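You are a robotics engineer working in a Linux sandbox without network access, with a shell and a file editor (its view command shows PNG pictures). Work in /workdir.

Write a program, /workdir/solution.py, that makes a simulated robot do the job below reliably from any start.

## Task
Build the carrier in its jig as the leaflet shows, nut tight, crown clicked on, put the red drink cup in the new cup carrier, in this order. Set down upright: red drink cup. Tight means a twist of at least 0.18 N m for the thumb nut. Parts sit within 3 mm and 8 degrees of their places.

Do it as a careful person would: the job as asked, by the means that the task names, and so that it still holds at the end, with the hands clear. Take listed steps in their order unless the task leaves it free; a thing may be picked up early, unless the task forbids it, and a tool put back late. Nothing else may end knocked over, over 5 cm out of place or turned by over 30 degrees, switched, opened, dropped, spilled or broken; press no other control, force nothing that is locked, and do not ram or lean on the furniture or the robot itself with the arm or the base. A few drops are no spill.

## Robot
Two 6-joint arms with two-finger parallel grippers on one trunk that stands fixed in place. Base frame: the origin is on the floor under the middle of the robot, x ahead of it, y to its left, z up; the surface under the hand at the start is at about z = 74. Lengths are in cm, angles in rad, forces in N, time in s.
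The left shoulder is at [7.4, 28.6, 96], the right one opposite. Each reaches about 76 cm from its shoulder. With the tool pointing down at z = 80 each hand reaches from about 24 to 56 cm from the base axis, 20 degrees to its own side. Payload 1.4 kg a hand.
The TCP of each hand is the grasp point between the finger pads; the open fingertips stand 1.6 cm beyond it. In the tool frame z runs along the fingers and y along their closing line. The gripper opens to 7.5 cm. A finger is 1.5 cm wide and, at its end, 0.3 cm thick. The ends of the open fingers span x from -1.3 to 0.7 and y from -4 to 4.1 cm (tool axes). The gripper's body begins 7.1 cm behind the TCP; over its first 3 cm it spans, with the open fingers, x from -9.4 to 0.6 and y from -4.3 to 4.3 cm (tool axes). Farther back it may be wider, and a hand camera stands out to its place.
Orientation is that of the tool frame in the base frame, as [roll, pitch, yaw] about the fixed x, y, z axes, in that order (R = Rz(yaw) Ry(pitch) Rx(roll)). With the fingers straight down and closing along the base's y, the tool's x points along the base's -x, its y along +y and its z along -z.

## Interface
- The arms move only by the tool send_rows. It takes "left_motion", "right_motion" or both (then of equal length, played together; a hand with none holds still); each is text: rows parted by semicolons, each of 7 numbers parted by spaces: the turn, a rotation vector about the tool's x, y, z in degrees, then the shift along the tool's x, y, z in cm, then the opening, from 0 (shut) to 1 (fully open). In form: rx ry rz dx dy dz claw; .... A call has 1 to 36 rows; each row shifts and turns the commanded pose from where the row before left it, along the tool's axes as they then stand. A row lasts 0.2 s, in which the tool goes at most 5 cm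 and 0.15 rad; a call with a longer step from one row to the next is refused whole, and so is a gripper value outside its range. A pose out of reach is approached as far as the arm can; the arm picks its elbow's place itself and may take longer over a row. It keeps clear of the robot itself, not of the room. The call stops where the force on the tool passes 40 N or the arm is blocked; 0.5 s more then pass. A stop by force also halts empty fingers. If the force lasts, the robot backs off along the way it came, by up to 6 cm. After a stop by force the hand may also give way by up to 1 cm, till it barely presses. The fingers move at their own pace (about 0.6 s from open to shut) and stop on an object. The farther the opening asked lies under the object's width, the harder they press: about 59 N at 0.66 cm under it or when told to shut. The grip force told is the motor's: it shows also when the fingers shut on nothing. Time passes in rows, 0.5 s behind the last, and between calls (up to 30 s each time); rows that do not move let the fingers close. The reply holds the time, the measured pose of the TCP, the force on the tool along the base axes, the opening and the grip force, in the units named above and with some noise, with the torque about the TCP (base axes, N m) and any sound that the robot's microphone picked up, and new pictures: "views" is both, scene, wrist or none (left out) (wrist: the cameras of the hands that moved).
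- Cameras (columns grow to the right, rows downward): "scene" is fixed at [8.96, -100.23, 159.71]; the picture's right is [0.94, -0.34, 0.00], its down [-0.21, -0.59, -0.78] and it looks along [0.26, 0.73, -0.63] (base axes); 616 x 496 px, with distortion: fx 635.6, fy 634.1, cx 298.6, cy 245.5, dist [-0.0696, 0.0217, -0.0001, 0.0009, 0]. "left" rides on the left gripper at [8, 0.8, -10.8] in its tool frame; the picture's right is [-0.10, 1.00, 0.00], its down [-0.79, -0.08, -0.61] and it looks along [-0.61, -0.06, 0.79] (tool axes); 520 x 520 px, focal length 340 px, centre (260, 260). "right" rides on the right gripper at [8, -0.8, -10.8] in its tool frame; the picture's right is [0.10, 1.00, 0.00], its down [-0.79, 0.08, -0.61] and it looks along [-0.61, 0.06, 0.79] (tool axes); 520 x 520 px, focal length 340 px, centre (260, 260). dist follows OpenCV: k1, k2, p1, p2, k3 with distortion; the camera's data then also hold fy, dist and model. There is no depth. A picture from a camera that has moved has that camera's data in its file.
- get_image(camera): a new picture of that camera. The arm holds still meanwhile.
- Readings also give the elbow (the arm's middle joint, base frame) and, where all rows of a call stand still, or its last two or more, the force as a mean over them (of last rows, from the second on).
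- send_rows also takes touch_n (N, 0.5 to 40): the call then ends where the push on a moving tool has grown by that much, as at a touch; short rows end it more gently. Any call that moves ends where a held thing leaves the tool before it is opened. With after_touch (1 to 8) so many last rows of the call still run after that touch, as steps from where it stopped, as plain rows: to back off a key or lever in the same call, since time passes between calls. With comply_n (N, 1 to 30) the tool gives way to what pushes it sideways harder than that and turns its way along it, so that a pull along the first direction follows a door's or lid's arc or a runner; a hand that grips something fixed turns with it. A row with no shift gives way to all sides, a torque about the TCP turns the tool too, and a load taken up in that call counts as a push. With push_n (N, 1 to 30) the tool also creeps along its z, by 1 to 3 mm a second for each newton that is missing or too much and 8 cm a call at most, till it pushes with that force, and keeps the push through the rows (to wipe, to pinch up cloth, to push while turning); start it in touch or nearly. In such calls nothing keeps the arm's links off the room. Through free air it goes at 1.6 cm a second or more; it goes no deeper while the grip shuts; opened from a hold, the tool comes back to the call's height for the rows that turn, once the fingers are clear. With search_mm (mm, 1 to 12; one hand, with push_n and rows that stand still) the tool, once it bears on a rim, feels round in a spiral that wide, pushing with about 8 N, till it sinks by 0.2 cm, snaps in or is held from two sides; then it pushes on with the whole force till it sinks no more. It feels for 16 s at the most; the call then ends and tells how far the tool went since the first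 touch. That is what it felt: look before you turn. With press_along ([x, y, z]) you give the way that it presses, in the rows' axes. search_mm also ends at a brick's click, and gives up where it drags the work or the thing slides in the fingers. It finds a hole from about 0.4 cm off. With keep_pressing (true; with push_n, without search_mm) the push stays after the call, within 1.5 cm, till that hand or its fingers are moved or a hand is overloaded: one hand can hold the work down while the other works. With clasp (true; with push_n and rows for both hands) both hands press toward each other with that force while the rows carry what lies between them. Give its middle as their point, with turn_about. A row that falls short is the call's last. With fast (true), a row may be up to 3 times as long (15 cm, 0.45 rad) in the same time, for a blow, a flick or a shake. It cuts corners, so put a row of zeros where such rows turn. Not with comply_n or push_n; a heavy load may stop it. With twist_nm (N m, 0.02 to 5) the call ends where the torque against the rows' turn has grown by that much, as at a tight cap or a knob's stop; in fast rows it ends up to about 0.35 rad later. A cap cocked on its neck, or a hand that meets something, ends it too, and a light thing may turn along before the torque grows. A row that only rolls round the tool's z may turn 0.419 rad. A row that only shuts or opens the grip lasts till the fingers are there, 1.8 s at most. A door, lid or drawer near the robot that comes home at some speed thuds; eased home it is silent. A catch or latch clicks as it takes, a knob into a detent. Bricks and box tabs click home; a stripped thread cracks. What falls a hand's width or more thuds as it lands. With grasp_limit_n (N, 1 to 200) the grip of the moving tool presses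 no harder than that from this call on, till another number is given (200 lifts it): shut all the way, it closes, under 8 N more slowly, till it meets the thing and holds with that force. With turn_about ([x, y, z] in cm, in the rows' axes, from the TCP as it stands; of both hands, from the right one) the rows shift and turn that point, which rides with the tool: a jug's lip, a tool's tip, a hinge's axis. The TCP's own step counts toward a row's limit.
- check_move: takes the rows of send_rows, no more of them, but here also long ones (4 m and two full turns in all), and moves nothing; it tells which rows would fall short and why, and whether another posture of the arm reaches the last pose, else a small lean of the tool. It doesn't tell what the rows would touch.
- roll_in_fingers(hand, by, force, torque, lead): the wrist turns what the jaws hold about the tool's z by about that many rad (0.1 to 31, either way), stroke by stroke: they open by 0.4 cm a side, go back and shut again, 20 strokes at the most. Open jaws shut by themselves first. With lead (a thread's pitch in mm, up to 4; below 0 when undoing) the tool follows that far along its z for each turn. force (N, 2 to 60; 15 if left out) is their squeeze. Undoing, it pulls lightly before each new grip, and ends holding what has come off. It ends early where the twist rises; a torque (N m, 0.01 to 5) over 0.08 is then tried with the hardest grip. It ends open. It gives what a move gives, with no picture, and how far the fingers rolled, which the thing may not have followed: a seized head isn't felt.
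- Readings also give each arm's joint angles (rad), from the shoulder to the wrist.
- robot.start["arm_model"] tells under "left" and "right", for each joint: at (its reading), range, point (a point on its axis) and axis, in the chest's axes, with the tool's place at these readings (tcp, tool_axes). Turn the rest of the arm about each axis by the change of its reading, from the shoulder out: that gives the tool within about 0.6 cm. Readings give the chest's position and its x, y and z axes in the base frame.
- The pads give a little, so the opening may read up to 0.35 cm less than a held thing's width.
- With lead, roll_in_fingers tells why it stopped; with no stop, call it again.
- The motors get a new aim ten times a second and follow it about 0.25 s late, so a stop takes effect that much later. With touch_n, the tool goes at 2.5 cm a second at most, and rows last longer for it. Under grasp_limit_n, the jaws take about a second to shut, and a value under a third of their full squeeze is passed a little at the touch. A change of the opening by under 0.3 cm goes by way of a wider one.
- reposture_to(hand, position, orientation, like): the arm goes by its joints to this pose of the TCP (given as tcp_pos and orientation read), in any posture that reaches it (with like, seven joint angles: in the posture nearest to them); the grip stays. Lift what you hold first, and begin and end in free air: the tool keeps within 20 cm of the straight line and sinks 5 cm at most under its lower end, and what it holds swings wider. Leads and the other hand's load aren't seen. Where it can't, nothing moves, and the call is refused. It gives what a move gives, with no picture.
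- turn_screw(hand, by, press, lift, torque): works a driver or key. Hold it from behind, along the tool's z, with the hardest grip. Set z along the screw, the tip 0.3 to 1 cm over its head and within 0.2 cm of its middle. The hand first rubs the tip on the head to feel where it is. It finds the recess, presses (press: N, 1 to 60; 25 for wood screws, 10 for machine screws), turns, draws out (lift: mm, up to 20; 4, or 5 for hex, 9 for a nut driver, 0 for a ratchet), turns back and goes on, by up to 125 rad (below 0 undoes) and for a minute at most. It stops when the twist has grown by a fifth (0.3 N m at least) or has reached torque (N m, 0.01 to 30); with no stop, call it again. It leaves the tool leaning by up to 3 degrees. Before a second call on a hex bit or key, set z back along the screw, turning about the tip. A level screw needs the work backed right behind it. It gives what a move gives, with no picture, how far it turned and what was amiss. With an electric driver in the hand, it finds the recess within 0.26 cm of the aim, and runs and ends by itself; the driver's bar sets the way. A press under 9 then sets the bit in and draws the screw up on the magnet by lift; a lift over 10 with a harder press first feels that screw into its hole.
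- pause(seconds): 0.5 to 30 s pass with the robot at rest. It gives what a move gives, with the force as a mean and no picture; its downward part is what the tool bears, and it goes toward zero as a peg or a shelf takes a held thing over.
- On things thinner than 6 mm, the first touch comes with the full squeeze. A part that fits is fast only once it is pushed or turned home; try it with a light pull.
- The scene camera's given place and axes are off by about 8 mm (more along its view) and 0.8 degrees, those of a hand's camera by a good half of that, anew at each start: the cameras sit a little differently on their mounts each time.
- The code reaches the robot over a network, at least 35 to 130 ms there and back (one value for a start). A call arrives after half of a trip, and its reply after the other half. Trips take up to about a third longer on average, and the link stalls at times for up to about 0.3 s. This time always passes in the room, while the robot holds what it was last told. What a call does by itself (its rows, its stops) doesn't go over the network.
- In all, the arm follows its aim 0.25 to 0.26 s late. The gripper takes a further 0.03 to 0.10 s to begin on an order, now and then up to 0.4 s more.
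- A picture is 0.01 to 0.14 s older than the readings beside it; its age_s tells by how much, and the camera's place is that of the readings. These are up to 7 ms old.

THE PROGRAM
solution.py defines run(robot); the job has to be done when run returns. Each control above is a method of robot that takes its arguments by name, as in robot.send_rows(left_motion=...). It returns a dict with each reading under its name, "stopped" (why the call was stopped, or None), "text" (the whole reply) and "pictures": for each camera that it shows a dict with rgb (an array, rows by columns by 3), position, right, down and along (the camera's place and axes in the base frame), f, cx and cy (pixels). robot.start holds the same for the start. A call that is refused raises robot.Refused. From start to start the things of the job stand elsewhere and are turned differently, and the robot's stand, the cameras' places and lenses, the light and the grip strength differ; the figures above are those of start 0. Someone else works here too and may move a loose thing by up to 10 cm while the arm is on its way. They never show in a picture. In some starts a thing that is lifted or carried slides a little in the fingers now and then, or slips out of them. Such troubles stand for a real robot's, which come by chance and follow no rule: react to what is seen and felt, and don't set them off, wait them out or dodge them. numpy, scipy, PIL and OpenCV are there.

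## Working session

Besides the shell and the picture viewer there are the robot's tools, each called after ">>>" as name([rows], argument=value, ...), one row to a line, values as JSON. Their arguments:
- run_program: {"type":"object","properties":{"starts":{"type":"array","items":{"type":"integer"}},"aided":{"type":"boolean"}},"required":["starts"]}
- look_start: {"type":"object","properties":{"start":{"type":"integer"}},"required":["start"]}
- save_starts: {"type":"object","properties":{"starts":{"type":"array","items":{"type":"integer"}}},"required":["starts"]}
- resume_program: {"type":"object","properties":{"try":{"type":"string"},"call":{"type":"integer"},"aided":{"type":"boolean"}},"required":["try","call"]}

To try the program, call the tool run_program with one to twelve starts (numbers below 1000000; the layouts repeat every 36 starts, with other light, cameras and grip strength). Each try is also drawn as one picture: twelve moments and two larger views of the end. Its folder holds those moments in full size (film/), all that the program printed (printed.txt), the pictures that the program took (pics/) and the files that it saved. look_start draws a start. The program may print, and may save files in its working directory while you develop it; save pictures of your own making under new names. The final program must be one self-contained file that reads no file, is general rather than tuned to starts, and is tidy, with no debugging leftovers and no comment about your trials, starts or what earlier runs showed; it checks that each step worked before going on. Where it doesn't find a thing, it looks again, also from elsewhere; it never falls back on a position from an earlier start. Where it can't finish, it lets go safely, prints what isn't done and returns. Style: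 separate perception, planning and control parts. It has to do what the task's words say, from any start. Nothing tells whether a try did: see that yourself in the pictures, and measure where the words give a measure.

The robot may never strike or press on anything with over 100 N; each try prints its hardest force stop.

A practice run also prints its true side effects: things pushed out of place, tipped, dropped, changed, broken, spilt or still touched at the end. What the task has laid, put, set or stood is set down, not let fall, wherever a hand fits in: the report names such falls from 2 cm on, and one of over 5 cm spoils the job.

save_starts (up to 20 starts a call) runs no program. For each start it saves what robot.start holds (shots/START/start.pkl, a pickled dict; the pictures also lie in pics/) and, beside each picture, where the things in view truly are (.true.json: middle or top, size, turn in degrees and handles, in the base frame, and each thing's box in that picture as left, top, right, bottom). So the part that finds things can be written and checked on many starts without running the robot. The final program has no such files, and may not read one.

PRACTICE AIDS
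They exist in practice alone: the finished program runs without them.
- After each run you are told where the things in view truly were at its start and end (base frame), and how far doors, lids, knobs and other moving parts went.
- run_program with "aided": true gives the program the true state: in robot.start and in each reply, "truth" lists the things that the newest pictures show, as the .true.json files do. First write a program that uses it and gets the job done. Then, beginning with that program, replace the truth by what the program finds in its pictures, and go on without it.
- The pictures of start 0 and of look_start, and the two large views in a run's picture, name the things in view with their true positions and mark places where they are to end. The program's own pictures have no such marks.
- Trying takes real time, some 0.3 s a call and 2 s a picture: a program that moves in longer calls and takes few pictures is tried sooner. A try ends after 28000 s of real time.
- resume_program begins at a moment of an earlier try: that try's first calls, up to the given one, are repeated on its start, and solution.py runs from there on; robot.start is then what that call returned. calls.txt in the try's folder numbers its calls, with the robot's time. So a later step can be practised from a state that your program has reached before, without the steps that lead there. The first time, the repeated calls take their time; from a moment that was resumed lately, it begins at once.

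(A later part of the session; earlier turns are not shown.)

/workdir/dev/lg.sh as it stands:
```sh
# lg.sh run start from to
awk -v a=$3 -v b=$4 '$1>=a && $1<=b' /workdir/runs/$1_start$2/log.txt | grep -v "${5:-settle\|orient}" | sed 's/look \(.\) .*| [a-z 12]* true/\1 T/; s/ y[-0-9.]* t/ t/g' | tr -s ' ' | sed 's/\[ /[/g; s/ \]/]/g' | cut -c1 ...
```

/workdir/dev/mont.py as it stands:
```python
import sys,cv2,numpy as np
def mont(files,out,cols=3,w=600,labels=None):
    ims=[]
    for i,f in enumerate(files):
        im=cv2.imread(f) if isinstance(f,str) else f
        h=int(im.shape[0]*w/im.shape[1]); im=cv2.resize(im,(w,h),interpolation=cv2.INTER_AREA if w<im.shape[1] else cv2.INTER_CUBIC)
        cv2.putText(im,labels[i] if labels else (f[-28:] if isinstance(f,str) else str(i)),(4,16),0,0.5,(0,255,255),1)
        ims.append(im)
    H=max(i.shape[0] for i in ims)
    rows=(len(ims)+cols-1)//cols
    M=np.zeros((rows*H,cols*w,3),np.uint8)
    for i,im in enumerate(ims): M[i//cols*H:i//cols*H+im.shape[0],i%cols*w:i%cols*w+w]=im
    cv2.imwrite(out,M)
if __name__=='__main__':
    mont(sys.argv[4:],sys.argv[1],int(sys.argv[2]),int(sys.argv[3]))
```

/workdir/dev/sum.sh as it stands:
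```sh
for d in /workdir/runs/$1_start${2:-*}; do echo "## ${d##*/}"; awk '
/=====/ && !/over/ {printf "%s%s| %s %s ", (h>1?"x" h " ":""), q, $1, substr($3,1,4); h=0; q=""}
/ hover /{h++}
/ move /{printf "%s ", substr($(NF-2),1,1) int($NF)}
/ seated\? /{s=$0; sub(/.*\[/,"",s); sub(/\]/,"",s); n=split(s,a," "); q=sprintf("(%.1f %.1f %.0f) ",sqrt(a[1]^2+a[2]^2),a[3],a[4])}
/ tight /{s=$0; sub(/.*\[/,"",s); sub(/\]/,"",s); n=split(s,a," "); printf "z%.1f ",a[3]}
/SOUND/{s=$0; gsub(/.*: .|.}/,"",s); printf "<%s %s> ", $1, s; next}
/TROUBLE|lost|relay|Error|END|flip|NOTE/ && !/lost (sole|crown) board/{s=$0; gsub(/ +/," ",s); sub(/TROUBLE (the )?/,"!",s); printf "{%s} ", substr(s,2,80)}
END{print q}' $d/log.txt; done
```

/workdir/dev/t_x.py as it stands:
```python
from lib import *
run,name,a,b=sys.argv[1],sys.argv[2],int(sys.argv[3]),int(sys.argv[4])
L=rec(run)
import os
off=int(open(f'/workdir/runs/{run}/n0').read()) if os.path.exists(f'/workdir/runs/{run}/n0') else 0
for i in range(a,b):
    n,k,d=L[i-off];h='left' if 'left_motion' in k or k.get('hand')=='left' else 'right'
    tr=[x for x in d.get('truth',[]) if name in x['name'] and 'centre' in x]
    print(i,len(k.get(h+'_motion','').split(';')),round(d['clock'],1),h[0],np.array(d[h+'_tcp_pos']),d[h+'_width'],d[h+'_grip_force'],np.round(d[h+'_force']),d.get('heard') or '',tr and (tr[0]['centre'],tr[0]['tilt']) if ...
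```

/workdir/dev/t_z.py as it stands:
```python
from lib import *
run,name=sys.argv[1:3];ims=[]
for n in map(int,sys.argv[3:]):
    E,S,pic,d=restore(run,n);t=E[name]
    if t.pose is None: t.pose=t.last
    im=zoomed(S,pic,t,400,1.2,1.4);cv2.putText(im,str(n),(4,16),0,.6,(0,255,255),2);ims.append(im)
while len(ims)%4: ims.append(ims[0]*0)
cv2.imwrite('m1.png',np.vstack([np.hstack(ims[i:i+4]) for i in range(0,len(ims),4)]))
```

>>> run_program(starts=[2,7,8,12,13,14,15,16,17,19,20,21], aided=true)

```text
start 2: the program ran to its end; ended at 1280 s after 750 calls; force stops 0; side effects: none; picture: runs/030_start2/film.png
truly, at the start (base frame, cm): carrier jig middle [44.5, 10.0, 74.8], turned -90.0 degrees; carrier sole middle [56.5, 43.2, 77.7], turned -95.0 degrees; ballast weight middle [44.2, 43.8, 75.7], turned -95.0 degrees; sensor magnet middle [29.6, 29.3, 75.0], turned 112.0 degrees; sensor magnet middle [29.0, 11.3, 75.0], turned 95.0 degrees; carrier shell middle [55.7, 29.4, 77.2], turned -95.0 degrees; washer middle [39.2, -5.2, 76.2], turned -89.0 degrees; thumb nut middle [28.1, 3.1, 74.8], turned -161.0 degrees; carrier crown middle [49.0, -9.4, 77.0], turned -6.0 degrees; red drink cup middle [33.1, -23.3, 78.1], turned 51.0 degrees; new cup carrier top [49.0, -9.4, 77.8], turned -6.0 degrees; crown parts board middle [46.3, -8.5, 75.0], turned -89.0 degrees; sole parts board middle [51.1, 36.6, 74.6], turned -95.0 degrees
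truly, at the end (base frame, cm): carrier jig middle [44.5, 10.0, 74.8], turned -90.0 degrees; carrier sole middle [45.3, 10.1, 77.7], turned -92.0 degrees; carrier shell middle [44.5, 10.1, 77.6], turned -119.0 degrees; carrier crown middle [44.5, 10.1, 80.0], turned 29.0 degrees; red drink cup middle [44.6, 9.8, 85.0], turned 35.0 degrees; new cup carrier top [44.5, 10.1, 80.8], turned 29.0 degrees; crown parts board middle [46.2, -8.6, 75.0], turned -89.0 degrees; sole parts board middle [51.1, 36.6, 74.6], turned -95.0 degrees

start 7: the program ran to its end; ended at 1206 s after 673 calls; force stops 0; side effects: none; picture: runs/030_start7/film.png
truly, at the start (base frame, cm): carrier jig middle [49.5, 5.0, 74.8], turned -90.0 degrees; carrier sole middle [60.8, 39.0, 77.7], turned -92.0 degrees; ballast weight middle [48.5, 38.8, 75.7], turned -92.0 degrees; sensor magnet middle [39.8, 18.5, 75.0], turned -40.0 degrees; sensor magnet middle [36.1, -2.7, 75.0], turned -61.0 degrees; carrier shell middle [60.8, 25.2, 77.2], turned -92.0 degrees; washer middle [40.5, -12.2, 76.2], turned -82.0 degrees; thumb nut middle [31.4, -11.8, 74.8], turned 51.0 degrees; carrier crown middle [62.2, -18.6, 76.7], turned -85.0 degrees; red drink cup middle [44.5, -34.6, 78.1], turned 16.0 degrees; new cup carrier top [62.3, -18.6, 77.5], turned -85.0 degrees; crown parts board middle [47.9, -14.8, 75.0], turned -82.0 degrees; sole parts board middle [55.8, 32.1, 74.6], turned -92.0 degrees
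truly, at the end (base frame, cm): carrier jig middle [49.5, 5.0, 74.8], turned -90.0 degrees; carrier sole middle [50.3, 5.0, 77.7], turned -91.0 degrees; carrier shell middle [49.6, 5.1, 77.6], turned -75.0 degrees; carrier crown middle [49.6, 5.1, 80.0], turned -99.0 degrees; red drink cup middle [49.5, 5.4, 85.0], turned 84.0 degrees; new cup carrier top [49.6, 5.1, 80.8], turned -99.0 degrees; crown parts board middle [47.9, -14.8, 75.0], turned -82.0 degrees; sole parts board middle [55.8, 32.1, 74.6], turned -92.0 degrees

start 8: the program ran to its end; ended at 1294 s after 732 calls; force stops 0; side effects: none; picture: runs/030_start8/film.png
truly, at the start (base frame, cm): carrier jig middle [54.5, 10.0, 74.8], turned -90.0 degrees; carrier sole middle [58.1, 43.9, 77.7], turned -81.0 degrees; ballast weight middle [46.1, 41.4, 75.7], turned -81.0 degrees; sensor magnet middle [37.4, 15.2, 75.0], turned -164.0 degrees; sensor magnet middle [37.6, 3.0, 75.0], turned 13.0 degrees; carrier shell middle [60.7, 30.3, 77.2], turned -81.0 degrees; washer middle [46.1, -4.9, 76.2], turned -98.0 degrees; thumb nut middle [36.4, 11.1, 74.8], turned -7.0 degrees; carrier crown middle [54.7, -9.8, 77.0], turned -110.0 degrees; red drink cup middle [58.1, -28.3, 78.1], turned 24.0 degrees; new cup carrier top [54.7, -9.8, 77.8], turned -110.0 degrees; crown parts board middle [52.6, -9.3, 75.0], turned -98.0 degrees; sole parts board middle [54.5, 36.2, 74.6], turned -81.0 degrees
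truly, at the end (base frame, cm): carrier jig middle [54.5, 10.0, 74.8], turned -90.0 degrees; carrier sole middle [55.3, 10.0, 77.7], turned -92.0 degrees; carrier shell middle [54.4, 10.0, 77.6], turned -94.0 degrees; carrier crown middle [54.4, 10.0, 80.0], turned -142.0 degrees; red drink cup middle [54.6, 9.9, 85.0], turned 82.0 degrees; new cup carrier top [54.4, 10.0, 80.8], turned -142.0 degrees; crown parts board middle [52.6, -9.3, 75.0], turned -98.0 degrees; sole parts board middle [54.5, 36.2, 74.6], turned -81.0 degrees

start 12: the program ran to its end; ended at 1118 s after 632 calls; force stops 0; side effects: none; picture: runs/030_start12/film.png
truly, at the start (base frame, cm): carrier jig middle [44.5, 5.0, 74.8], turned -90.0 degrees; carrier sole middle [48.6, 38.9, 77.7], turned -107.0 degrees; ballast weight middle [36.7, 42.1, 75.7], turned -107.0 degrees; sensor magnet middle [32.7, -5.6, 75.0], turned -33.0 degrees; sensor magnet middle [27.6, 5.2, 75.0], turned 175.0 degrees; carrier shell middle [44.9, 25.6, 77.2], turned -107.0 degrees; washer middle [42.8, -9.6, 76.2], turned -93.0 degrees; thumb nut middle [28.3, -4.0, 74.8], turned 153.0 degrees; carrier crown middle [57.0, -15.6, 77.0], turned 103.0 degrees; red drink cup middle [34.9, -39.9, 78.1], turned 14.0 degrees; new cup carrier top [57.0, -15.6, 77.8], turned 103.0 degrees; crown parts board middle [49.6, -13.4, 75.0], turned -93.0 degrees; sole parts board middle [41.9, 33.7, 74.6], turned -107.0 degrees
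truly, at the end (base frame, cm): carrier jig middle [44.5, 5.0, 74.8], turned -90.0 degrees; carrier sole middle [45.3, 5.0, 77.7], turned -92.0 degrees; carrier shell middle [44.6, 5.0, 77.6], turned -136.0 degrees; carrier crown middle [44.6, 5.0, 80.0], turned 127.0 degrees; red drink cup middle [44.3, 5.0, 85.0], turned 104.0 degrees; new cup carrier top [44.6, 5.0, 80.8], turned 127.0 degrees; sole parts board middle [41.9, 33.7, 74.6], turned -107.0 degrees; crown parts board middle [49.7, -13.4, 75.0], turned -93.0 degrees

start 13: the program ran to its end; ended at 1160 s after 667 calls; force stops 0; side effects: none; picture: runs/030_start13/film.png
truly, at the start (base frame, cm): carrier jig middle [49.5, 5.0, 74.8], turned -90.0 degrees; carrier sole middle [52.4, 39.6, 77.7], turned -85.0 degrees; ballast weight middle [40.3, 37.9, 75.7], turned -85.0 degrees; sensor magnet middle [32.3, 42.1, 75.0], turned 157.0 degrees; sensor magnet middle [31.6, 30.5, 75.0], turned -172.0 degrees; carrier shell middle [54.2, 25.9, 77.2], turned -85.0 degrees; washer middle [43.3, -9.6, 76.2], turned -93.0 degrees; thumb nut middle [30.3, 10.4, 74.8], turned -62.0 degrees; carrier crown middle [41.5, -28.2, 75.8], turned 3.0 degrees; red drink cup middle [57.4, -34.9, 78.1], turned -69.0 degrees; new cup carrier top [41.5, -28.2, 76.6], turned 3.0 degrees; crown parts board middle [50.1, -13.5, 75.0], turned -93.0 degrees; sole parts board middle [48.4, 32.1, 74.6], turned -85.0 degrees
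truly, at the end (base frame, cm): carrier jig middle [49.5, 5.0, 74.8], turned -90.0 degrees; carrier sole middle [50.3, 5.0, 77.7], turned -92.0 degrees; carrier shell middle [49.5, 5.0, 77.6], turned -106.0 degrees; carrier crown middle [49.5, 5.0, 80.0], turned 64.0 degrees; red drink cup middle [49.6, 5.2, 85.0], turned -21.0 degrees; new cup carrier top [49.5, 5.0, 80.8], turned 64.0 degrees; crown parts board middle [49.9, -14.1, 75.0], turned -100.0 degrees; sole parts board middle [48.4, 32.1, 74.6], turned -85.0 degrees

start 14: the program ran to its end; ended at 1782 s after 1109 calls; force stops 0; side effects: none; picture: runs/030_start14/film.png
truly, at the start (base frame, cm): carrier jig middle [49.5, 5.0, 74.8], turned -90.0 degrees; carrier sole middle [53.3, 34.7, 77.7], turned -96.0 degrees; ballast weight middle [41.0, 35.5, 75.7], turned -96.0 degrees; sensor magnet middle [40.5, 25.5, 75.4], turned -96.0 degrees; sensor magnet middle [31.7, 30.4, 75.0], turned 33.0 degrees; carrier shell middle [52.3, 20.9, 77.2], turned -96.0 degrees; washer middle [46.1, -13.7, 76.2], turned -100.0 degrees; thumb nut middle [32.4, 5.9, 74.8], turned 15.0 degrees; carrier crown middle [57.5, -19.2, 77.0], turned 170.0 degrees; red drink cup middle [62.5, -38.4, 78.1], turned -132.0 degrees; new cup carrier top [57.5, -19.2, 77.8], turned 170.0 degrees; sole parts board middle [47.8, 28.2, 74.6], turned -96.0 degrees; crown parts board middle [52.4, -18.3, 75.0], turned -100.0 degrees
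truly, at the end (base frame, cm): carrier jig middle [49.5, 5.0, 74.8], turned -90.0 degrees; carrier shell middle [49.4, 5.0, 77.6], turned -137.0 degrees; carrier crown middle [49.4, 5.0, 80.0], turned -151.0 degrees; red drink cup middle [49.5, 5.0, 85.0], turned -81.0 degrees; new cup carrier top [49.4, 5.0, 80.8], turned -151.0 degrees; crown parts board middle [52.4, -18.3, 75.0], turned -100.0 degrees; sole parts board middle [47.8, 28.2, 74.6], turned -96.0 degrees

start 15: the program ran to its end; ended at 1165 s after 677 calls; force stops 0; side effects: none; picture: runs/030_start15/film.png
truly, at the start (base frame, cm): carrier jig middle [49.5, -5.0, 74.8], turned -90.0 degrees; carrier sole middle [53.0, 28.3, 77.7], turned -97.0 degrees; ballast weight middle [40.7, 29.2, 75.7], turned -97.0 degrees; sensor magnet middle [30.8, 3.6, 75.0], turned -122.0 degrees; sensor magnet middle [38.4, 0.5, 75.0], turned 28.0 degrees; carrier shell middle [51.8, 14.5, 77.2], turned -97.0 degrees; washer middle [42.0, -19.7, 76.2], turned -90.0 degrees; thumb nut middle [40.2, -40.3, 74.8], turned -29.0 degrees; carrier crown middle [54.2, -23.2, 77.0], turned 180.0 degrees; red drink cup middle [58.9, -48.1, 78.1], turned 20.0 degrees; new cup carrier top [54.2, -23.2, 77.8], turned 180.0 degrees; crown parts board middle [49.0, -23.2, 75.0], turned -90.0 degrees; sole parts board middle [47.4, 21.9, 74.6], turned -97.0 degrees
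truly, at the end (base frame, cm): carrier jig middle [49.5, -5.0, 74.8], turned -90.0 degrees; carrier sole middle [50.3, -4.9, 77.7], turned -92.0 degrees; carrier shell middle [49.4, -5.0, 77.6], turned -168.0 degrees; carrier crown middle [49.4, -5.0, 80.0], turned -161.0 degrees; red drink cup middle [49.8, -4.9, 85.0], turned 71.0 degrees; new cup carrier top [49.4, -5.0, 80.8], turned -161.0 degrees; crown parts board middle [49.0, -23.2, 75.0], turned -90.0 degrees; sole parts board middle [47.4, 21.9, 74.6], turned -97.0 degrees

start 16: the program ran to its end; ended at 1274 s after 758 calls; force stops 0; side effects: none; picture: runs/030_start16/film.png
truly, at the start (base frame, cm): carrier jig middle [49.5, -5.0, 74.8], turned -90.0 degrees; carrier sole middle [60.3, 29.0, 77.7], turned -94.0 degrees; ballast weight middle [48.0, 29.3, 75.7], turned -94.0 degrees; sensor magnet middle [34.2, 14.1, 75.0], turned -178.0 degrees; sensor magnet middle [39.6, 32.5, 75.0], turned 62.0 degrees; carrier shell middle [59.9, 15.2, 77.2], turned -94.0 degrees; washer middle [43.9, -21.0, 76.2], turned -103.0 degrees; thumb nut middle [33.0, -17.4, 74.8], turned -69.0 degrees; carrier crown middle [63.4, -31.1, 76.6], turned -17.0 degrees; red drink cup middle [47.9, -51.3, 78.1], turned -48.0 degrees; new cup carrier top [63.5, -31.1, 77.4], turned -17.0 degrees; crown parts board middle [49.9, -26.0, 75.0], turned -103.0 degrees; sole parts board middle [55.1, 22.3, 74.6], turned -94.0 degrees
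truly, at the end (base frame, cm): carrier jig middle [49.5, -5.0, 74.8], turned -90.0 degrees; carrier sole middle [50.3, -5.0, 77.7], turned -92.0 degrees; carrier shell middle [49.4, -5.0, 77.6], turned -120.0 degrees; carrier crown middle [49.4, -5.0, 80.0], turned -43.0 degrees; red drink cup middle [49.4, -4.6, 85.0], turned 3.0 degrees; new cup carrier top [49.4, -5.0, 80.8], turned -43.0 degrees; crown parts board middle [49.9, -26.0, 75.0], turned -103.0 degrees

start 17: the program ran to its end; ended at 1156 s after 690 calls; force stops 0; side effects: none; picture: runs/030_start17/film.png
truly, at the start (base frame, cm): carrier jig middle [44.5, 5.0, 74.8], turned -90.0 degrees; carrier sole middle [49.3, 41.4, 77.7], turned -79.0 degrees; ballast weight middle [37.3, 38.5, 75.7], turned -79.0 degrees; sensor magnet middle [28.0, 20.9, 75.0], turned -60.0 degrees; sensor magnet middle [32.5, 2.8, 75.0], turned -136.0 degrees; carrier shell middle [52.4, 27.9, 77.2], turned -79.0 degrees; washer middle [34.8, -12.7, 76.2], turned -95.0 degrees; thumb nut middle [27.5, 11.1, 74.8], turned -74.0 degrees; carrier crown middle [29.1, -28.8, 75.8], turned 79.0 degrees; red drink cup middle [56.2, -37.4, 78.1], turned 78.0 degrees; new cup carrier top [29.1, -28.8, 76.6], turned 79.0 degrees; crown parts board middle [41.5, -16.8, 75.0], turned -95.0 degrees; sole parts board middle [46.0, 33.6, 74.6], turned -79.0 degrees; carrier leaflet middle [72.5, -6.4, 87.3], turned -101.0 degrees
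truly, at the end (base frame, cm): carrier jig middle [44.5, 5.0, 74.8], turned -90.0 degrees; carrier sole middle [45.3, 5.1, 77.7], turned -92.0 degrees; carrier shell middle [44.5, 5.0, 77.6], turned -108.0 degrees; carrier crown middle [44.5, 5.0, 80.0], turned -170.0 degrees; red drink cup middle [44.6, 5.1, 85.0], turned 137.0 degrees; new cup carrier top [44.5, 5.0, 80.8], turned -170.0 degrees; crown parts board middle [41.5, -16.8, 75.0], turned -95.0 degrees; sole parts board middle [46.0, 33.6, 74.6], turned -79.0 degrees; carrier leaflet middle [72.9, -6.4, 87.3], turned -100.0 degrees

start 19: the program ran to its end; ended at 1261 s after 680 calls; force stops 0; side effects: none; picture: runs/030_start19/film.png
truly, at the start (base frame, cm): carrier jig middle [44.5, 15.0, 74.8], turned -90.0 degrees; carrier sole middle [51.0, 49.2, 77.7], turned -75.0 degrees; ballast weight middle [39.2, 45.5, 75.7], turned -75.0 degrees; sensor magnet middle [30.7, 17.8, 75.0], turned 100.0 degrees; sensor magnet middle [29.7, 11.5, 75.0], turned 37.0 degrees; carrier shell middle [54.9, 36.0, 77.2], turned -75.0 degrees; washer middle [33.4, -1.4, 76.2], turned -92.0 degrees; thumb nut middle [35.7, -17.9, 74.8], turned -53.0 degrees; carrier crown middle [55.5, -4.8, 76.5], turned -126.0 degrees; red drink cup middle [49.4, -20.4, 78.1], turned -160.0 degrees; new cup carrier top [55.6, -4.8, 77.3], turned -126.0 degrees; crown parts board middle [40.2, -5.2, 75.0], turned -92.0 degrees; sole parts board middle [48.2, 41.2, 74.6], turned -75.0 degrees
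truly, at the end (base frame, cm): carrier jig middle [44.5, 15.0, 74.8], turned -90.0 degrees; carrier sole middle [45.3, 15.1, 77.7], turned -92.0 degrees; carrier shell middle [44.6, 15.1, 77.6], turned -129.0 degrees; washer middle [44.6, 15.0, 78.4], turned -101.0 degrees; thumb nut middle [44.5, 15.1, 79.4], turned -38.0 degrees; carrier crown middle [53.5, 11.1, 78.4], turned -116.0 degrees; red drink cup middle [49.4, -20.4, 78.1], turned -160.0 degrees; new cup carrier top [54.0, 10.9, 79.0], turned -116.0 degrees; sole parts board middle [48.2, 41.2, 74.6], turned -75.0 degrees
Not done: crown, cup (the crown is not as it was).

start 20: the program ran to its end; ended at 1061 s after 635 calls; force stops 0; side effects: none; picture: runs/030_start20/film.png
truly, at the start (base frame, cm): carrier jig middle [39.5, 0.0, 74.8], turned -90.0 degrees; carrier sole middle [46.6, 36.5, 77.7], turned -79.0 degrees; ballast weight middle [34.6, 33.6, 75.7], turned -79.0 degrees; sensor magnet middle [30.1, 10.2, 75.0], turned 95.0 degrees; sensor magnet middle [24.6, 2.7, 75.0], turned 177.0 degrees; carrier shell middle [49.7, 23.0, 77.2], turned -79.0 degrees; washer middle [37.5, -13.9, 76.2], turned -91.0 degrees; thumb nut middle [24.3, -4.9, 74.8], turned 122.0 degrees; carrier crown middle [26.4, -32.7, 75.8], turned 170.0 degrees; red drink cup middle [40.6, -44.4, 78.1], turned 15.0 degrees; new cup carrier top [26.4, -32.7, 76.6], turned 170.0 degrees; crown parts board middle [44.5, -17.5, 75.0], turned -91.0 degrees; sole parts board middle [43.2, 28.7, 74.6], turned -79.0 degrees
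truly, at the end (base frame, cm): carrier jig middle [39.5, 0.0, 74.8], turned -90.0 degrees; carrier sole middle [40.2, 0.0, 77.7], turned -92.0 degrees; carrier shell middle [39.4, 0.0, 77.6], turned -97.0 degrees; washer middle [39.4, 0.1, 78.4], turned -78.0 degrees; carrier crown middle [39.4, 0.0, 80.0], turned -77.0 degrees; red drink cup middle [39.5, 0.1, 85.0], turned 95.0 degrees; new cup carrier top [39.4, 0.0, 80.8], turned -77.0 degrees; crown parts board middle [44.5, -17.5, 75.0], turned -91.0 degrees; sole parts board middle [43.2, 28.7, 74.6], turned -79.0 degrees

start 21: the program ran to its end; ended at 1150 s after 679 calls; force stops 0; side effects: none; picture: runs/030_start21/film.png
truly, at the start (base frame, cm): carrier jig middle [44.5, -5.0, 74.8], turned -90.0 degrees; carrier sole middle [49.6, 31.1, 77.7], turned -85.0 degrees; ballast weight middle [37.4, 29.5, 75.7], turned -85.0 degrees; sensor magnet middle [29.9, 0.6, 75.0], turned 120.0 degrees; sensor magnet middle [28.8, 22.0, 75.0], turned -63.0 degrees; carrier shell middle [51.2, 17.4, 77.2], turned -85.0 degrees; washer middle [35.0, -23.3, 76.2], turned -88.0 degrees; thumb nut middle [31.9, -30.5, 76.0], turned -132.0 degrees; carrier crown middle [55.7, -27.0, 76.7], turned -89.0 degrees; red drink cup middle [35.9, -43.7, 78.1], turned 52.0 degrees; new cup carrier top [55.8, -27.0, 77.5], turned -89.0 degrees; crown parts board middle [42.1, -26.6, 75.0], turned -88.0 degrees; sole parts board middle [45.4, 23.7, 74.6], turned -85.0 degrees
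truly, at the end (base frame, cm): carrier jig middle [44.5, -5.0, 74.8], turned -90.0 degrees; carrier sole middle [45.3, -4.9, 77.7], turned -92.0 degrees; carrier shell middle [44.4, -4.9, 77.6], turned -78.0 degrees; carrier crown middle [44.4, -4.9, 80.0], turned -80.0 degrees; red drink cup middle [44.6, -5.3, 85.0], turned 93.0 degrees; new cup carrier top [44.4, -4.9, 80.8], turned -80.0 degrees; crown parts board middle [42.1, -26.6, 75.0], turned -88.0 degrees; sole parts board middle [45.4, 23.7, 74.6], turned -85.0 degrees; carrier leaflet middle [75.1, -12.8, 87.3], turned -98.0 degrees
```

```bash
cd /workdir && bash dev/sum.sh 030
```

```text
## 030_start12
| 20 sole l3 x2 (1.0 0.5 0) | 71 ball l3 (0.8 0.4 0) | 121 magn l3 (1.1 0.7 1) | 153 magn l3 (1.5 2.0 0) | 185 shel l3 (0.3 -0.4 0) | 229 wash l18 (0.9 2.1 0) | 267 nut l3 (0.5 6.7 1) | 305 tigh z-0.1 | 546 crow r19 (0.7 0.9 0) | 582 clic <586 snap> (0.2 0.2 0) | 591 cup r45 {632 END clock 1118 real 1567} (1.7 0.0 0) 
## 030_start13
| 20 sole l8 (0.9 0.6 0) | 58 ball l8 (0.5 0.6 0) | 103 magn l13 (0.7 -1.1 0) | 145 magn l3 x2 (0.6 -0.1 0) | 205 shel l8 (0.1 0.9 0) | 249 wash l18 (0.6 1.8 0) | 301 nut l13 (0.9 7.2 1) | 333 tigh {398 !fingers missed the nut} (0.3 4.2 1) | 400 tigh z-0.3 | 576 crow r19 (0.8 1.1 0) | 611 clic <615 snap> (0.3 -0.4 0) | 620 cup r45 {667 END clock 1160 real 1614} (1.7 0.1 0) 
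## 030_start14
| 20 sole l8 {174 !sole does not go in} l8 x15 (1.0 0.1 0) | 224 ball {224 !no grip brings the ballast to its place} {228 !no grip brings the ballast to its place} l3 {236 lost magnet 2} (0.5 0.4 1) | 267 magn l8 {280 !magnet 1 is not as it was} l8 (1.7 1.5 0) | 320 magn l3 (0.5 1.1 1) | 364 shel l8 (1.5 0.4 0) | 409 wash r23 (1.5 1.4 0) | 462 nut l13 (0.7 7.3 1) | 505 tigh {862 !fingers missed the nut} (1.5 0.5 1) | 864 tigh {872 !fingers missed the nut} (1.5 0.5 1) | 874 tigh {878 !nut is not on the stud} l8 l18 x2 (0.9 1.4 2) | 966 tigh {973 !fingers missed the nut} (0.5 1.0 3) | 975 tigh z0.4 | 1009 crow r20 (0.9 0.3 0) | 1049 clic <1053 snap> (0.6 -0.8 1) | 1058 cup r45 {109 END clock 1782 real 2617} (0.3 0.0 0) 
## 030_start15
| 20 sole l23 (0.1 0.6 0) | 63 ball l23 (0.5 0.5 1) | 99 magn r3 (1.2 1.4 1) | 142 magn r8 x3 (0.5 0.3 0) | 220 shel l18 x2 (0.3 0.3 0) | 274 wash r8 (0.7 0.8 0) | 307 nut r13 (0.8 7.6 1) | 349 tigh z-0.3 | 590 crow r19 (0.5 1.7 0) | 629 clic <633 snap> (0.3 -0.2 0) | 637 cup r45 {677 END clock 1165 real 1650} (3.5 0.2 0) 
## 030_start16
| 20 sole l23 (0.3 0.4 0) | 54 ball l23 (0.9 0.5 0) | 100 magn r2 {134 !magnet 1 sits badly in the fingers} r3 (2.0 2.3 2) | 192 magn l2 x2 (0.2 0.7 0) | 253 shel l18 (0.4 0.5 0) | 298 wash r13 x4 (0.4 1.0 0) | 395 nut r18 (0.8 7.1 0) | 427 tigh z0.2 | 658 crow r19 (0.7 0.9 0) | 708 clic <712 snap> (0.4 -0.1 0) | 716 cup r45 {753 !row 2 (row 2: joint 4 at its end (1 is at the shoulder); short by 0.6 cm an} {758 END clock 1274 real 1726} (3.7 1.9 2) 
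## 030_start17
| 20 sole l3 (1.0 0.5 0) | 53 ball l3 (0.8 0.3 0) | 88 magn l3 {121 lost magnet 2} x2 (0.3 -0.4 0) | 143 magn l3 {150 lost magnet 2} {150 !magnet 2 is not as it was} l3 x2 (2.0 2.4 0) | 207 shel l3 (0.6 0.3 0) | 251 wash l13 (1.0 1.4 0) | 293 nut l8 x2 (0.5 6.7 0) | 348 tigh {544 !row 8 (row 8: joint 4 at its end (1 is at the shoulder); short by 0.3 cm an} (0.8 0.7 1) | 546 tigh z-0.5 | 603 crow r19 (0.5 1.4 0) | 639 clic <644 snap> (0.0 0.5 0) | 648 cup r45 {690 END clock 1156 real 1599} (1.3 0.2 0) 
## 030_start19
| 20 sole l8 (0.7 0.5 0) | 59 ball l3 (0.7 0.3 0) | 104 magn l3 (0.7 0.8 2) | 146 magn l3 x2 (0.6 0.6 1) | 186 shel l3 (0.2 -0.4 0) | 221 wash l3 (0.7 0.8 0) | 253 nut l23 (0.8 6.9 1) | 286 tigh z-0.6 | 531 crow r20 {550 !stopped in row 15 (right hand): the held thing left the tool; the commanded} l19 {584 !stopped in row 11 (left hand): the held thing left the tool; the commanded } l20 {592 lost crown} {592 !crown is not as it was} l20 {598 lost crown} {598 !crown is not as it was} l19 {604 lost crown} {604 !crown is not as it was} l19 {612 lost crown} {612 !crown is not as it was} l20 {618 lost crown} {618 !crown is not as it was} l20 {624 lost crown} {624 !crown is not as it was} l22 {630 lost crown} {630 !crown is not as it was} l22 {636 lost crown} {636 !crown is not as it was} l19 {642 lost crown} {642 !crown is not as it was} r20 {647 lost crown} {647 !crown is not as it was} r19 {651 lost crown} {651 !crown is not as it was} r20 {659 lost crown} {659 !crown is not as it was} r22 {669 lost crown} {669 !crown is not as it was} r20 {677 lost crown} {677 !crown is not as it was} {680 END clock 1261 real 1652} (11.0 23.4 8) 
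## 030_start2
| 20 sole l13 (0.6 0.4 0) | 54 ball l3 (0.8 0.6 0) | 94 magn l3 x3 (1.8 0.4 3) | 162 magn l3 (0.9 0.9 0) | 199 shel l3 (0.9 0.1 0) | 239 wash l3 {252 !fingers missed the washer} l3 {270 !fingers missed the washer} l8 {292 !fingers missed the washer} l8 {315 !fingers missed the washer} l2 (0.7 0.9 0) | 363 nut l3 (0.9 5.6 0) | 405 tigh z-0.4 | 667 crow l19 (0.5 1.0 0) | 707 clic <711 snap> (0.2 0.4 0) | 715 cup r45 {750 END clock 1280 real 1933} (2.6 0.1 0) 
## 030_start20
| 20 sole l3 (0.8 0.4 0) | 68 ball l3 (0.4 0.1 0) | 107 magn r3 (0.7 0.7 1) | 145 magn l3 (0.9 0.5 1) | 183 shel l3 (0.1 -0.1 0) | 227 wash r3 (0.8 1.1 0) | 270 nut r3 (0.5 6.5 1) | 302 tigh z-0.4 | 552 crow r19 (0.7 1.1 0) | 586 clic <590 snap> (0.2 0.2 0) | 594 cup r45 {635 END clock 1061 real 1474} (1.2 0.1 0) 
## 030_start21
| 20 sole l18 x2 (0.5 0.1 0) | 61 ball l13 {78 !stopped in row 8 (left hand): the held thing left the tool; the commanded po} l13 x2 (0.8 0.1 0) | 127 magn l3 (1.4 1.8 0) | 169 magn r3 (0.9 0.2 1) | 223 shel l8 (1.9 0.0 0) | 264 wash r3 (1.5 0.5 0) | 302 nut r3 (1.2 6.0 0) | 334 tigh z-0.6 | 587 crow r19 (0.7 0.8 0) | 626 clic <630 snap> (0.2 -0.1 0) | 634 cup r45 {679 END clock 1150 real 1600} (2.1 0.1 0) 
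## 030_start7
| 20 sole l23 x2 (0.5 0.5 0) | 61 ball l8 (0.5 0.1 0) | 106 magn l13 (1.6 0.5 2) | 148 magn l3 x2 (0.5 -0.7 1) | 203 shel l13 {221 !stopped in row 6 (left hand): the held thing left the tool; the commanded p} l13 (0.6 0.1 0) | 262 wash l23 (0.2 0.4 0) | 305 nut l13 x2 (1.0 7.3 1) | 355 tigh z0.2 | 577 crow r25 (0.6 1.1 0) | 623 clic <628 snap> (0.2 -0.1 0) | 632 cup r45 {673 END clock 1206 real 1647} (3.3 0.1 0) 
## 030_start8
| 20 sole l18 x3 (0.2 0.6 0) | 70 ball l2 (0.7 -0.3 0) | 109 magn l3 x2 (0.6 0.5 1) | 164 magn l18 x2 (1.1 -0.9 1) | 219 shel l13 (0.2 0.1 0) | 254 wash l18 (2.4 1.6 0) | 296 nut l18 (1.9 7.8 1) | 338 tigh z0.2 | 615 crow l19 (0.4 1.4 0) | 655 clic <658 snap> (0.2 0.1 0) | 663 cup {663 relay right [40.08 6. 74. ] 16.79 None} l45 {732 END clock 1294 real 1818} (0.8 0.1 0) 
```

```bash
cd /workdir/dev && bash lg.sh 030 19 531 605; python3 t_x.py 030_start19 crown 543 552; python3 t_x.py 030_start19 crown 578 586; cat ov.py
```

```text
 531 l T [0. 0.1 5.4] t0 est [0.06 0.07 5.33] t0.7
 531 tight [-0.49 0.03 -0.59]
 531 ===== crown clock 910 real 1334
 531 seated? crown [220.75 -46.92 -34.64] 8.5 0.0
 531 seated? crown [220.75 -46.92 -34.64] 8.5 0.0
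 531 move crown right 0.8 20.56
 534 r T [11. -19.8 2.5] t9 est [11.14 -19.79 2.47] t8.6
 536 r T [11. -19.8 2.5] t9 est [11.13 -19.78 2.48] t8.7
 538 r T [11. -19.8 2.5] t9 est [11.13 -19.78 2.48] t8.7
 542 creep [0.06 0.56 0.13]
 545 r T [11. -19.8 2.5] t9 est [11.13 -19.78 2.48] t8.7
 545 before grip [-1.18 0.03 -4.27] [0.1 -0.1 4.6]
 546 gripped 0.88 [-0.8 -0.5 3.7]
 547 r T [11.6 -19.8 2.5] t8 est [11.51 -19.7 2.46] t8.3
 549 r T [10.9 -19.6 3.6] t12 est [11.18 -19.81 4.] t10.2
 550 TROUBLE stopped in row 15 (right hand): the held thing left the tool; the commanded pose is now the measu
 557 l T [6.3 -12.5 2.9] t13 est [6.48 -12.62 2.74] t12.5
 557 seated? crown [140.21 -36.78 -31.81] 12.47 0.0
 557 seated? crown [140.21 -36.78 -31.81] 12.47 0.0
 557 move crown left 0.46 19.23
 559 l T [6.3 -12.5 2.9] t13 est [6.44 -12.61 2.77] t12.9
 561 l T [6.3 -12.5 2.9] t13 est [6.43 -12.61 2.79] t13.0
 563 l T [6.3 -12.5 2.9] t13 est [6.42 -12.61 2.8] t13.1
 567 creep [5.18 2.56 3.42]
 572 creep [3.36 3.97 -0.98]
 577 creep [3.07 4. -1.75]
 579 l T [6.3 -12.5 2.9] t13 est [6.42 -12.61 2.8] t13.1
 579 before grip [3.07 3.41 -4.] [0.2 -0.6 0.9]
 580 gripped 0.95 [0.2 -1.6 3.4]
 581 l T [6.8 -12.1 2.9] t10 est [6.81 -12.17 2.81] t10.0
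 583 l T [6.5 -12. 3.6] t13 est [6.48 -12.08 3.54] t12.0
 584 TROUBLE stopped in row 11 (left hand): the held thing left the tool; the commanded pose is now the measur
 590 l T [9. -3.9 4.4] t39 est [-0.63 0.34 8.03] t4.8
 590 seated? crown [-5.36 -3.21 20.73] 4.79 0.0
 590 seated? crown [-5.36 -3.21 20.73] 4.79 0.0
 590 move crown left 0.59 20.56
 592 lost crown
 592 look l jig crod she 
 592 TROUBLE the crown is not as it was
 596 l T [9. -3.9 4.4] t39 est [-1.42 0.63 8.28] t10.1
 596 seated? crown [-11.23 -6.29 23.52] 10.12 0.0
 596 seated? crown [-11.23 -6.29 23.52] 10.12 0.0
 596 move crown left 0.63 20.56
 598 lost crown
 598 look l jig crod she 
 598 TROUBLE the crown is not as it was
 602 l T [9. -3.9 4.4] t39 est [-1.1 0.43 8.25] t9.6
 602 seated? crown [-8.2 -4.5 23.2] 9.67 0.0
 602 seated? crown [-8.2 -4.5 23.2] 9.67 0.0
 602 move crown left 0.62 19.23
 604 lost crown
 604 look l jig crod she 
 604 TROUBLE the crown is not as it was
543 7 935.8 r [51.63 -3.62 80.04] 2.58 0.1 [-0.  0.  3.]  
544 6 937.6 r [51.45 -3.71 79.38] 2.58 0.2 [0. 0. 4.]  
545 1 938.4 r [51.45 -3.71 79.37] 2.58 0.2 [ 0. -0.  5.]  ([55.5, -4.8, 76.5], 9)
546 1 939.7 r [52.07 -3.72 79.55] 0.88 55.1 [-1. -0.  4.]  
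547 1 940.5 r [52.07 -3.72 79.55] 0.88 55.6 [ 1. -0.  4.]  ([56.1, -4.8, 76.5], 8)
548 8 943.0 r [51.69 -3.65 81.21] 0.88 55.4 [-0. -0. -2.]  
549 1 943.8 r [51.7  -3.65 81.23] 0.88 54.9 [-1. -2. -2.]  ([55.4, -4.6, 77.6], 12)
550 16 947.6 r [42.18 12.04 86.93] 0.0 42.2 [2. 2. 1.]  
551 1 948.4 r [42.31 11.9  86.93] 0.0 42.0 [2. 1. 1.]  
578 7 995.1 l [47.75  0.58 79.78] 2.58 0.1 [ 0. -0.  2.]  
579 1 995.9 l [47.75  0.58 79.77] 2.58 0.1 [ 0. -1.  1.]  ([50.8, 2.5, 76.9], 13)
580 1 997.2 l [47.91  0.67 79.76] 0.95 54.9 [ 0. -2.  3.]  
581 1 998.0 l [47.91  0.67 79.76] 0.95 55.1 [ 1. -1.  4.]  ([51.3, 2.9, 76.9], 10)
582 7 1000.3 l [47.67  0.79 81.12] 0.92 54.6 [ 0. -0. -2.]  
583 1 1001.1 l [47.66  0.79 81.14] 0.92 54.5 [-1.  1. -3.]  ([51.0, 3.0, 77.6], 13)
584 12 1004.3 l [43.74 10.83 87.82] 0.0 42.4 [-3.  2.  0.]  
585 1 1005.1 l [43.7  10.83 87.77] 0.0 41.9 [-3.  1. -0.]  
import sys,glob
from mont import mont
run=sys.argv[1];a=sys.argv[2:]
fs=sorted(glob.glob(f'/workdir/runs/{run}/ov/*.jpg'));n=lambda f:int(f[-8:-4])
sel=[]
for x in a:
    if '-' in x: lo,hi=map(int,x.split('-'));sel+=[f for f in fs if lo<=n(f)<=hi]
    else: sel+=[f for f in fs if n(f)==int(x)]
c=min(len(sel),4 if len(sel)>6 or len(sel)==4 else 3)
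mont(sel,'/workdir/dev/m1.png',c,520 if c<4 else 480,[str(n(f)) for f in sel])
```

```bash
cd /workdir/dev && ls ../runs/030_start19/ov/*.jpg | sed 's/.*\///; s/.jpg//' | awk '$1>530 && $1<615' | tr '\n' ' '
```

```text
0531 0534 0536 0538 0545 0547 0549 0557 0559 0561 0563 0579 0581 0583 0590 0592 0596 0598 0602 0604 0608 0610 0612 
```

```bash
cd /workdir/dev && python3 ov.py 030_start19 545 547 549 581 583 590 592 596
```

```text
(no output)
```

View /workdir/dev/m1.png

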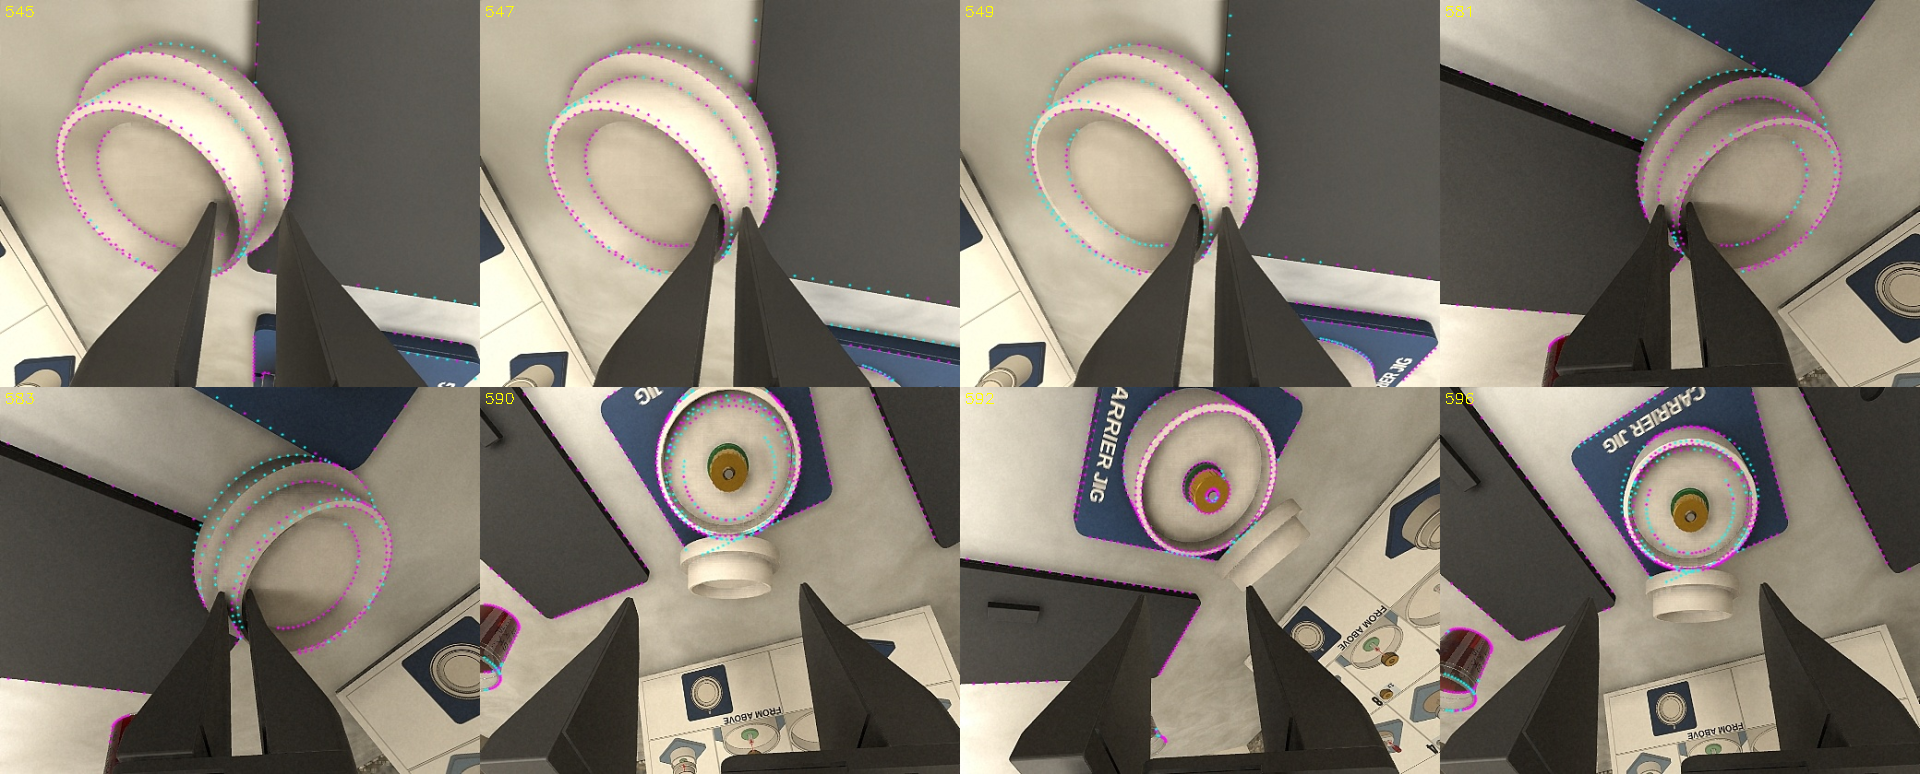

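```bash
cd /workdir/dev && bash lg.sh 030 14 20 110 | grep -v creep | head -50;  bash lg.sh 030 14 174 232 | grep -v creep | head -50
```

```text
 20 look r crod cro was cup 
 20 ===== sole clock 44 real 63
 20 seated? sole [30.68 299.21 -0.35] 0.07 5.84
 20 seated? sole [30.68 299.21 -0.35] 0.07 5.84
 20 move sole left 0.48 8.0
 23 l T [3.8 29.7 3.7] t0 est [3.73 29.87 3.74] t0.0
 25 l T [3.8 29.7 3.7] t0 est [3.72 29.85 3.74] t0.0
 27 l T [3.8 29.7 3.7] t0 est [3.71 29.85 3.74] t0.0
 34 l T [3.8 29.7 3.7] t0 est [3.7 29.85 3.74] t0.0
 34 before grip [0.37 -0.22 -1.59] [-0.9 0.1 4.8]
 35 gripped 2.11 [-0.9 0.5 4.9]
 36 l T [3.8 29.6 3.8] t0 est [3.72 29.74 3.78] t0.2
 38 l T [3.8 29.6 5.2] t1 est [3.61 29.8 5.28] t1.1
 40 l T [0.6 -0.1 8.2] t1 est [0.56 -0.09 8.26] t0.5
 42 l T [1. -0.3 5.6] t1 est [0.95 -0.3 5.63] t0.6
 42 ===== over sole clock 86 real 128
 44 l T [1. -0.1 5.2] t0 est [0.93 -0.09 5.28] t0.3
 48 hover [0.4 1.45 3.57] [-0.7 -0.3 3.3]
 50 l T [0.9 0.1 4.1] t0 est [0.86 0.11 4.09] t0.2
 50 pressed [0.67 1.14 3.41] [-0.6 -0.5 6.2]
 52 l T [0.8 0.1 4.9] t0 est [0.72 0.11 4.92] t0.2
 56 hover [-2.15 1.25 5.55] [-1.7 1.4 0.2]
 58 l T [0.7 0.2 4.1] t0 est [0.69 0.2 4.12] t0.0
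 58 pressed [-1.18 1.99 3.68] [-5.4 1.8 4.5]
 60 l T [1.1 0. 4.9] t0 est [1.03 0.04 4.93] t0.3
 64 hover [0.61 -1.42 4.13] [4.1 -2.6 -1.4]
 66 l T [1.1 -0.3 4.1] t1 est [1.12 -0.28 4.12] t0.4
 66 pressed [3.32 -2.92 3.66] [-1.1 0.7 4.]
 68 l T [0.8 -0.1 4.7] t0 est [0.78 -0.06 4.69] t0.1
 82 hover [-0.9 1.93 6.87] [-4.2 2. -0.2]
 84 l T [1.3 0. 4.1] t1 est [1.25 0.05 4.1] t0.7
 84 pressed [4.78 0.49 3.4] [3.2 -0.9 9.1]
 86 l T [0.7 0. 4.9] t0 est [0.64 -0. 4.93] t0.4
 90 hover [-2.61 -1.55 4.72] [-1.1 -0.4 3.1]
 92 l T [0.6 -0.2 4.1] t0 est [0.69 -0.1 4.13] t0.1
 92 pressed [-1.08 -1.04 3.83] [1.5 -1. 7.2]
 94 l T [0.8 -0.3 5.] t0 est [0.8 -0.23 5.05] t0.3
 98 hover [1.34 -0.16 5.49] [-4.9 3.2 -1.2]
 100 l T [0.9 0. 4.] t0 est [0.85 0.04 4.03] t0.4
 100 pressed [0.33 0.41 2.82] [-5.1 1.6 2.2]
 102 l T [1. 0. 5.3] t1 est [0.96 -0.01 5.29] t0.5
 106 hover [-0.47 1.28 6.56] [-1. -0.8 1.]
 108 l T [0.7 0.1 4.1] t0 est [0.71 0.14 4.09] t0.3
 108 pressed [-0.74 1.35 3.32] [-1.9 1.5 4.1]
 110 l T [1.1 -0.1 5.] t1 est [1.1 -0.06 5.] t0.6
 174 l T [1.2 0. 4.1] t1 est [1.17 0.01 4.1] t0.3
 174 pressed [3.81 0.04 3.49] [2.3 -1.7 5.3]
 174 TROUBLE the sole does not go in
 177 l T [1.1 0. 6.3] t0 est [1.09 0.09 6.34] t0.5
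 179 l T [-14.5 -9. 5.9] t1 est [-14.54 -9.14 6.06] t0.3
 192 l T [-14.6 -9.4 2.6] t0 est [-14.59 -9.57 2.53] t0.0
 192 seated? sole [-154.09 -91.72 -12.46] 0.16 20.87
 192 seated? sole [-154.09 -91.72 -12.46] 0.16 20.87
 192 move sole left 0.54 8.0
 194 l T [-14.6 -9.4 2.6] t0 est [-14.6 -9.55 2.53] t0.0
 196 l T [-14.6 -9.4 2.6] t0 est [-14.6 -9.56 2.53] t0.0
 198 l T [-14.6 -9.4 2.6] t0 est [-14.6 -9.55 2.54] t0.0
 204 l T [-14.6 -9.4 2.6] t0 est [-14.6 -9.55 2.54] t0.0
 204 before grip [0.54 0.24 -0.62] [-0.2 -0.2 1.7]
 205 gripped 2.11 [-1.7 1. 4.5]
 206 l T [-14.6 -9.4 2.5] t0 est [-14.58 -9.51 2.5] t0.3
 208 l T [-14.6 -9.3 4.5] t1 est [-14.65 -9.44 4.56] t0.9
 210 l T [1.2 0.2 8.4] t0 est [1.14 0.18 8.41] t0.3
 212 l T [1.1 0.2 6.] t0 est [1.08 0.24 6.03] t0.3
 212 ===== over sole clock 326 real 460
 214 l T [0.9 0.3 5.2] t0 est [0.88 0.32 5.19] t0.1
 218 hover [-1.3 -0.06 5.91] [-2.1 1.6 0.4]
 220 l T [0.7 0. 3.7] t0 est [0.69 0.06 3.77] t0.1
 220 pressed [-1.16 0.58 0.23] [2.2 -1.2 5.6]
 224 l T [0.7 0. 3.8] t0 est [0.72 0.06 3.76] t0.2
 224 seated? sole [-0.83 0.47 0.1] 0.35 0.05
 224 ===== ballast clock 344 real 478
 224 seated? ballast [-83.28 305.85 -4.53] 0.09 6.2
 224 seated? ballast [-83.28 305.85 -4.53] 0.09 6.2
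 224 TROUBLE no grip brings the ballast to its place
 228 l T [-8.5 30.5 1.7] t0 est [-8.62 30.5 1.66] t0.3
 228 seated? ballast [-82.57 305.38 -4.57] 0.39 6.11
 228 seated? ballast [-82.57 305.38 -4.57] 0.39 6.11
 228 TROUBLE no grip brings the ballast to its place
 232 l T [-8.5 30.5 1.7] t0 est [-8.64 30.49 1.66] t0.3
 232 seated? ballast [-82.63 305.36 -4.59] 0.41 6.01
 232 seated? ballast [-82.63 305.36 -4.59] 0.41 6.01
 232 move ballast left 1.05 3.0
```

```bash
cd /workdir/dev && awk '$1>=23 && $1<=224 && /look/' ../runs/030_start14/log.txt | sed 's/.*sole true//' | awk 'NR<9 || NR%4==0' | cut -c1-90; python3 t_z.py 030_start14 sole 38 50 100 220
```

```text
 [ 3.8 29.7  3.7] y-6.0 t0 est [ 3.73 29.87  3.74] y-6.0 t0.0
 [ 3.8 29.7  3.7] y-6.0 t0 est [ 3.72 29.85  3.74] y-6.1 t0.0
 [ 3.8 29.7  3.7] y-6.0 t0 est [ 3.71 29.85  3.74] y-6.2 t0.0
 [ 3.8 29.7  3.7] y-6.0 t0 est [ 3.7  29.85  3.74] y-6.1 t0.0
 [ 3.8 29.6  3.8] y-7.0 t0 est [ 3.72 29.74  3.78] y-7.2 t0.2
 [ 3.8 29.6  5.2] y-7.0 t1 est [ 3.61 29.8   5.28] y-7.2 t1.1
 [ 0.6 -0.1  8.2] y0.0 t1 est [ 0.56 -0.09  8.26] y-0.1 t0.5
 [ 1.  -0.3  5.6] y0.0 t1 est [ 0.95 -0.3   5.63] y-0.1 t0.6
 [0.7 0.2 4.1] y0.0 t0 est [0.69 0.2  4.12] y0.2 t0.0
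 [1.3 0.  4.1] y0.0 t1 est [1.25 0.05 4.1 ] y0.0 t0.7
 [0.9 0.  4. ] y0.0 t0 est [0.85 0.04 4.03] y0.3 t0.4
 [ 1.  -0.2  4.1] y0.0 t1 est [ 0.99 -0.16  4.09] y-0.1 t0.4
 [ 1.  -0.1  4. ] y0.0 t1 est [ 0.93 -0.03  4.06] y-0.0 t0.6
 [1.  0.2 4.1] y0.0 t0 est [0.93 0.23 4.13] y0.1 t0.3
 [1.2 0.  4.1] y0.0 t1 est [1.17 0.01 4.1 ] y-0.1 t0.3
 [-14.6  -9.4   2.6] y-20.0 t0 est [-14.6   -9.55   2.53] y-20.6 t0.0
 [-14.6  -9.4   2.5] y-20.0 t0 est [-14.58  -9.51   2.5 ] y-20.2 t0.3
 [0.9 0.3 5.2] y0.0 t0 est [0.88 0.32 5.19] y0.2 t0.1
```

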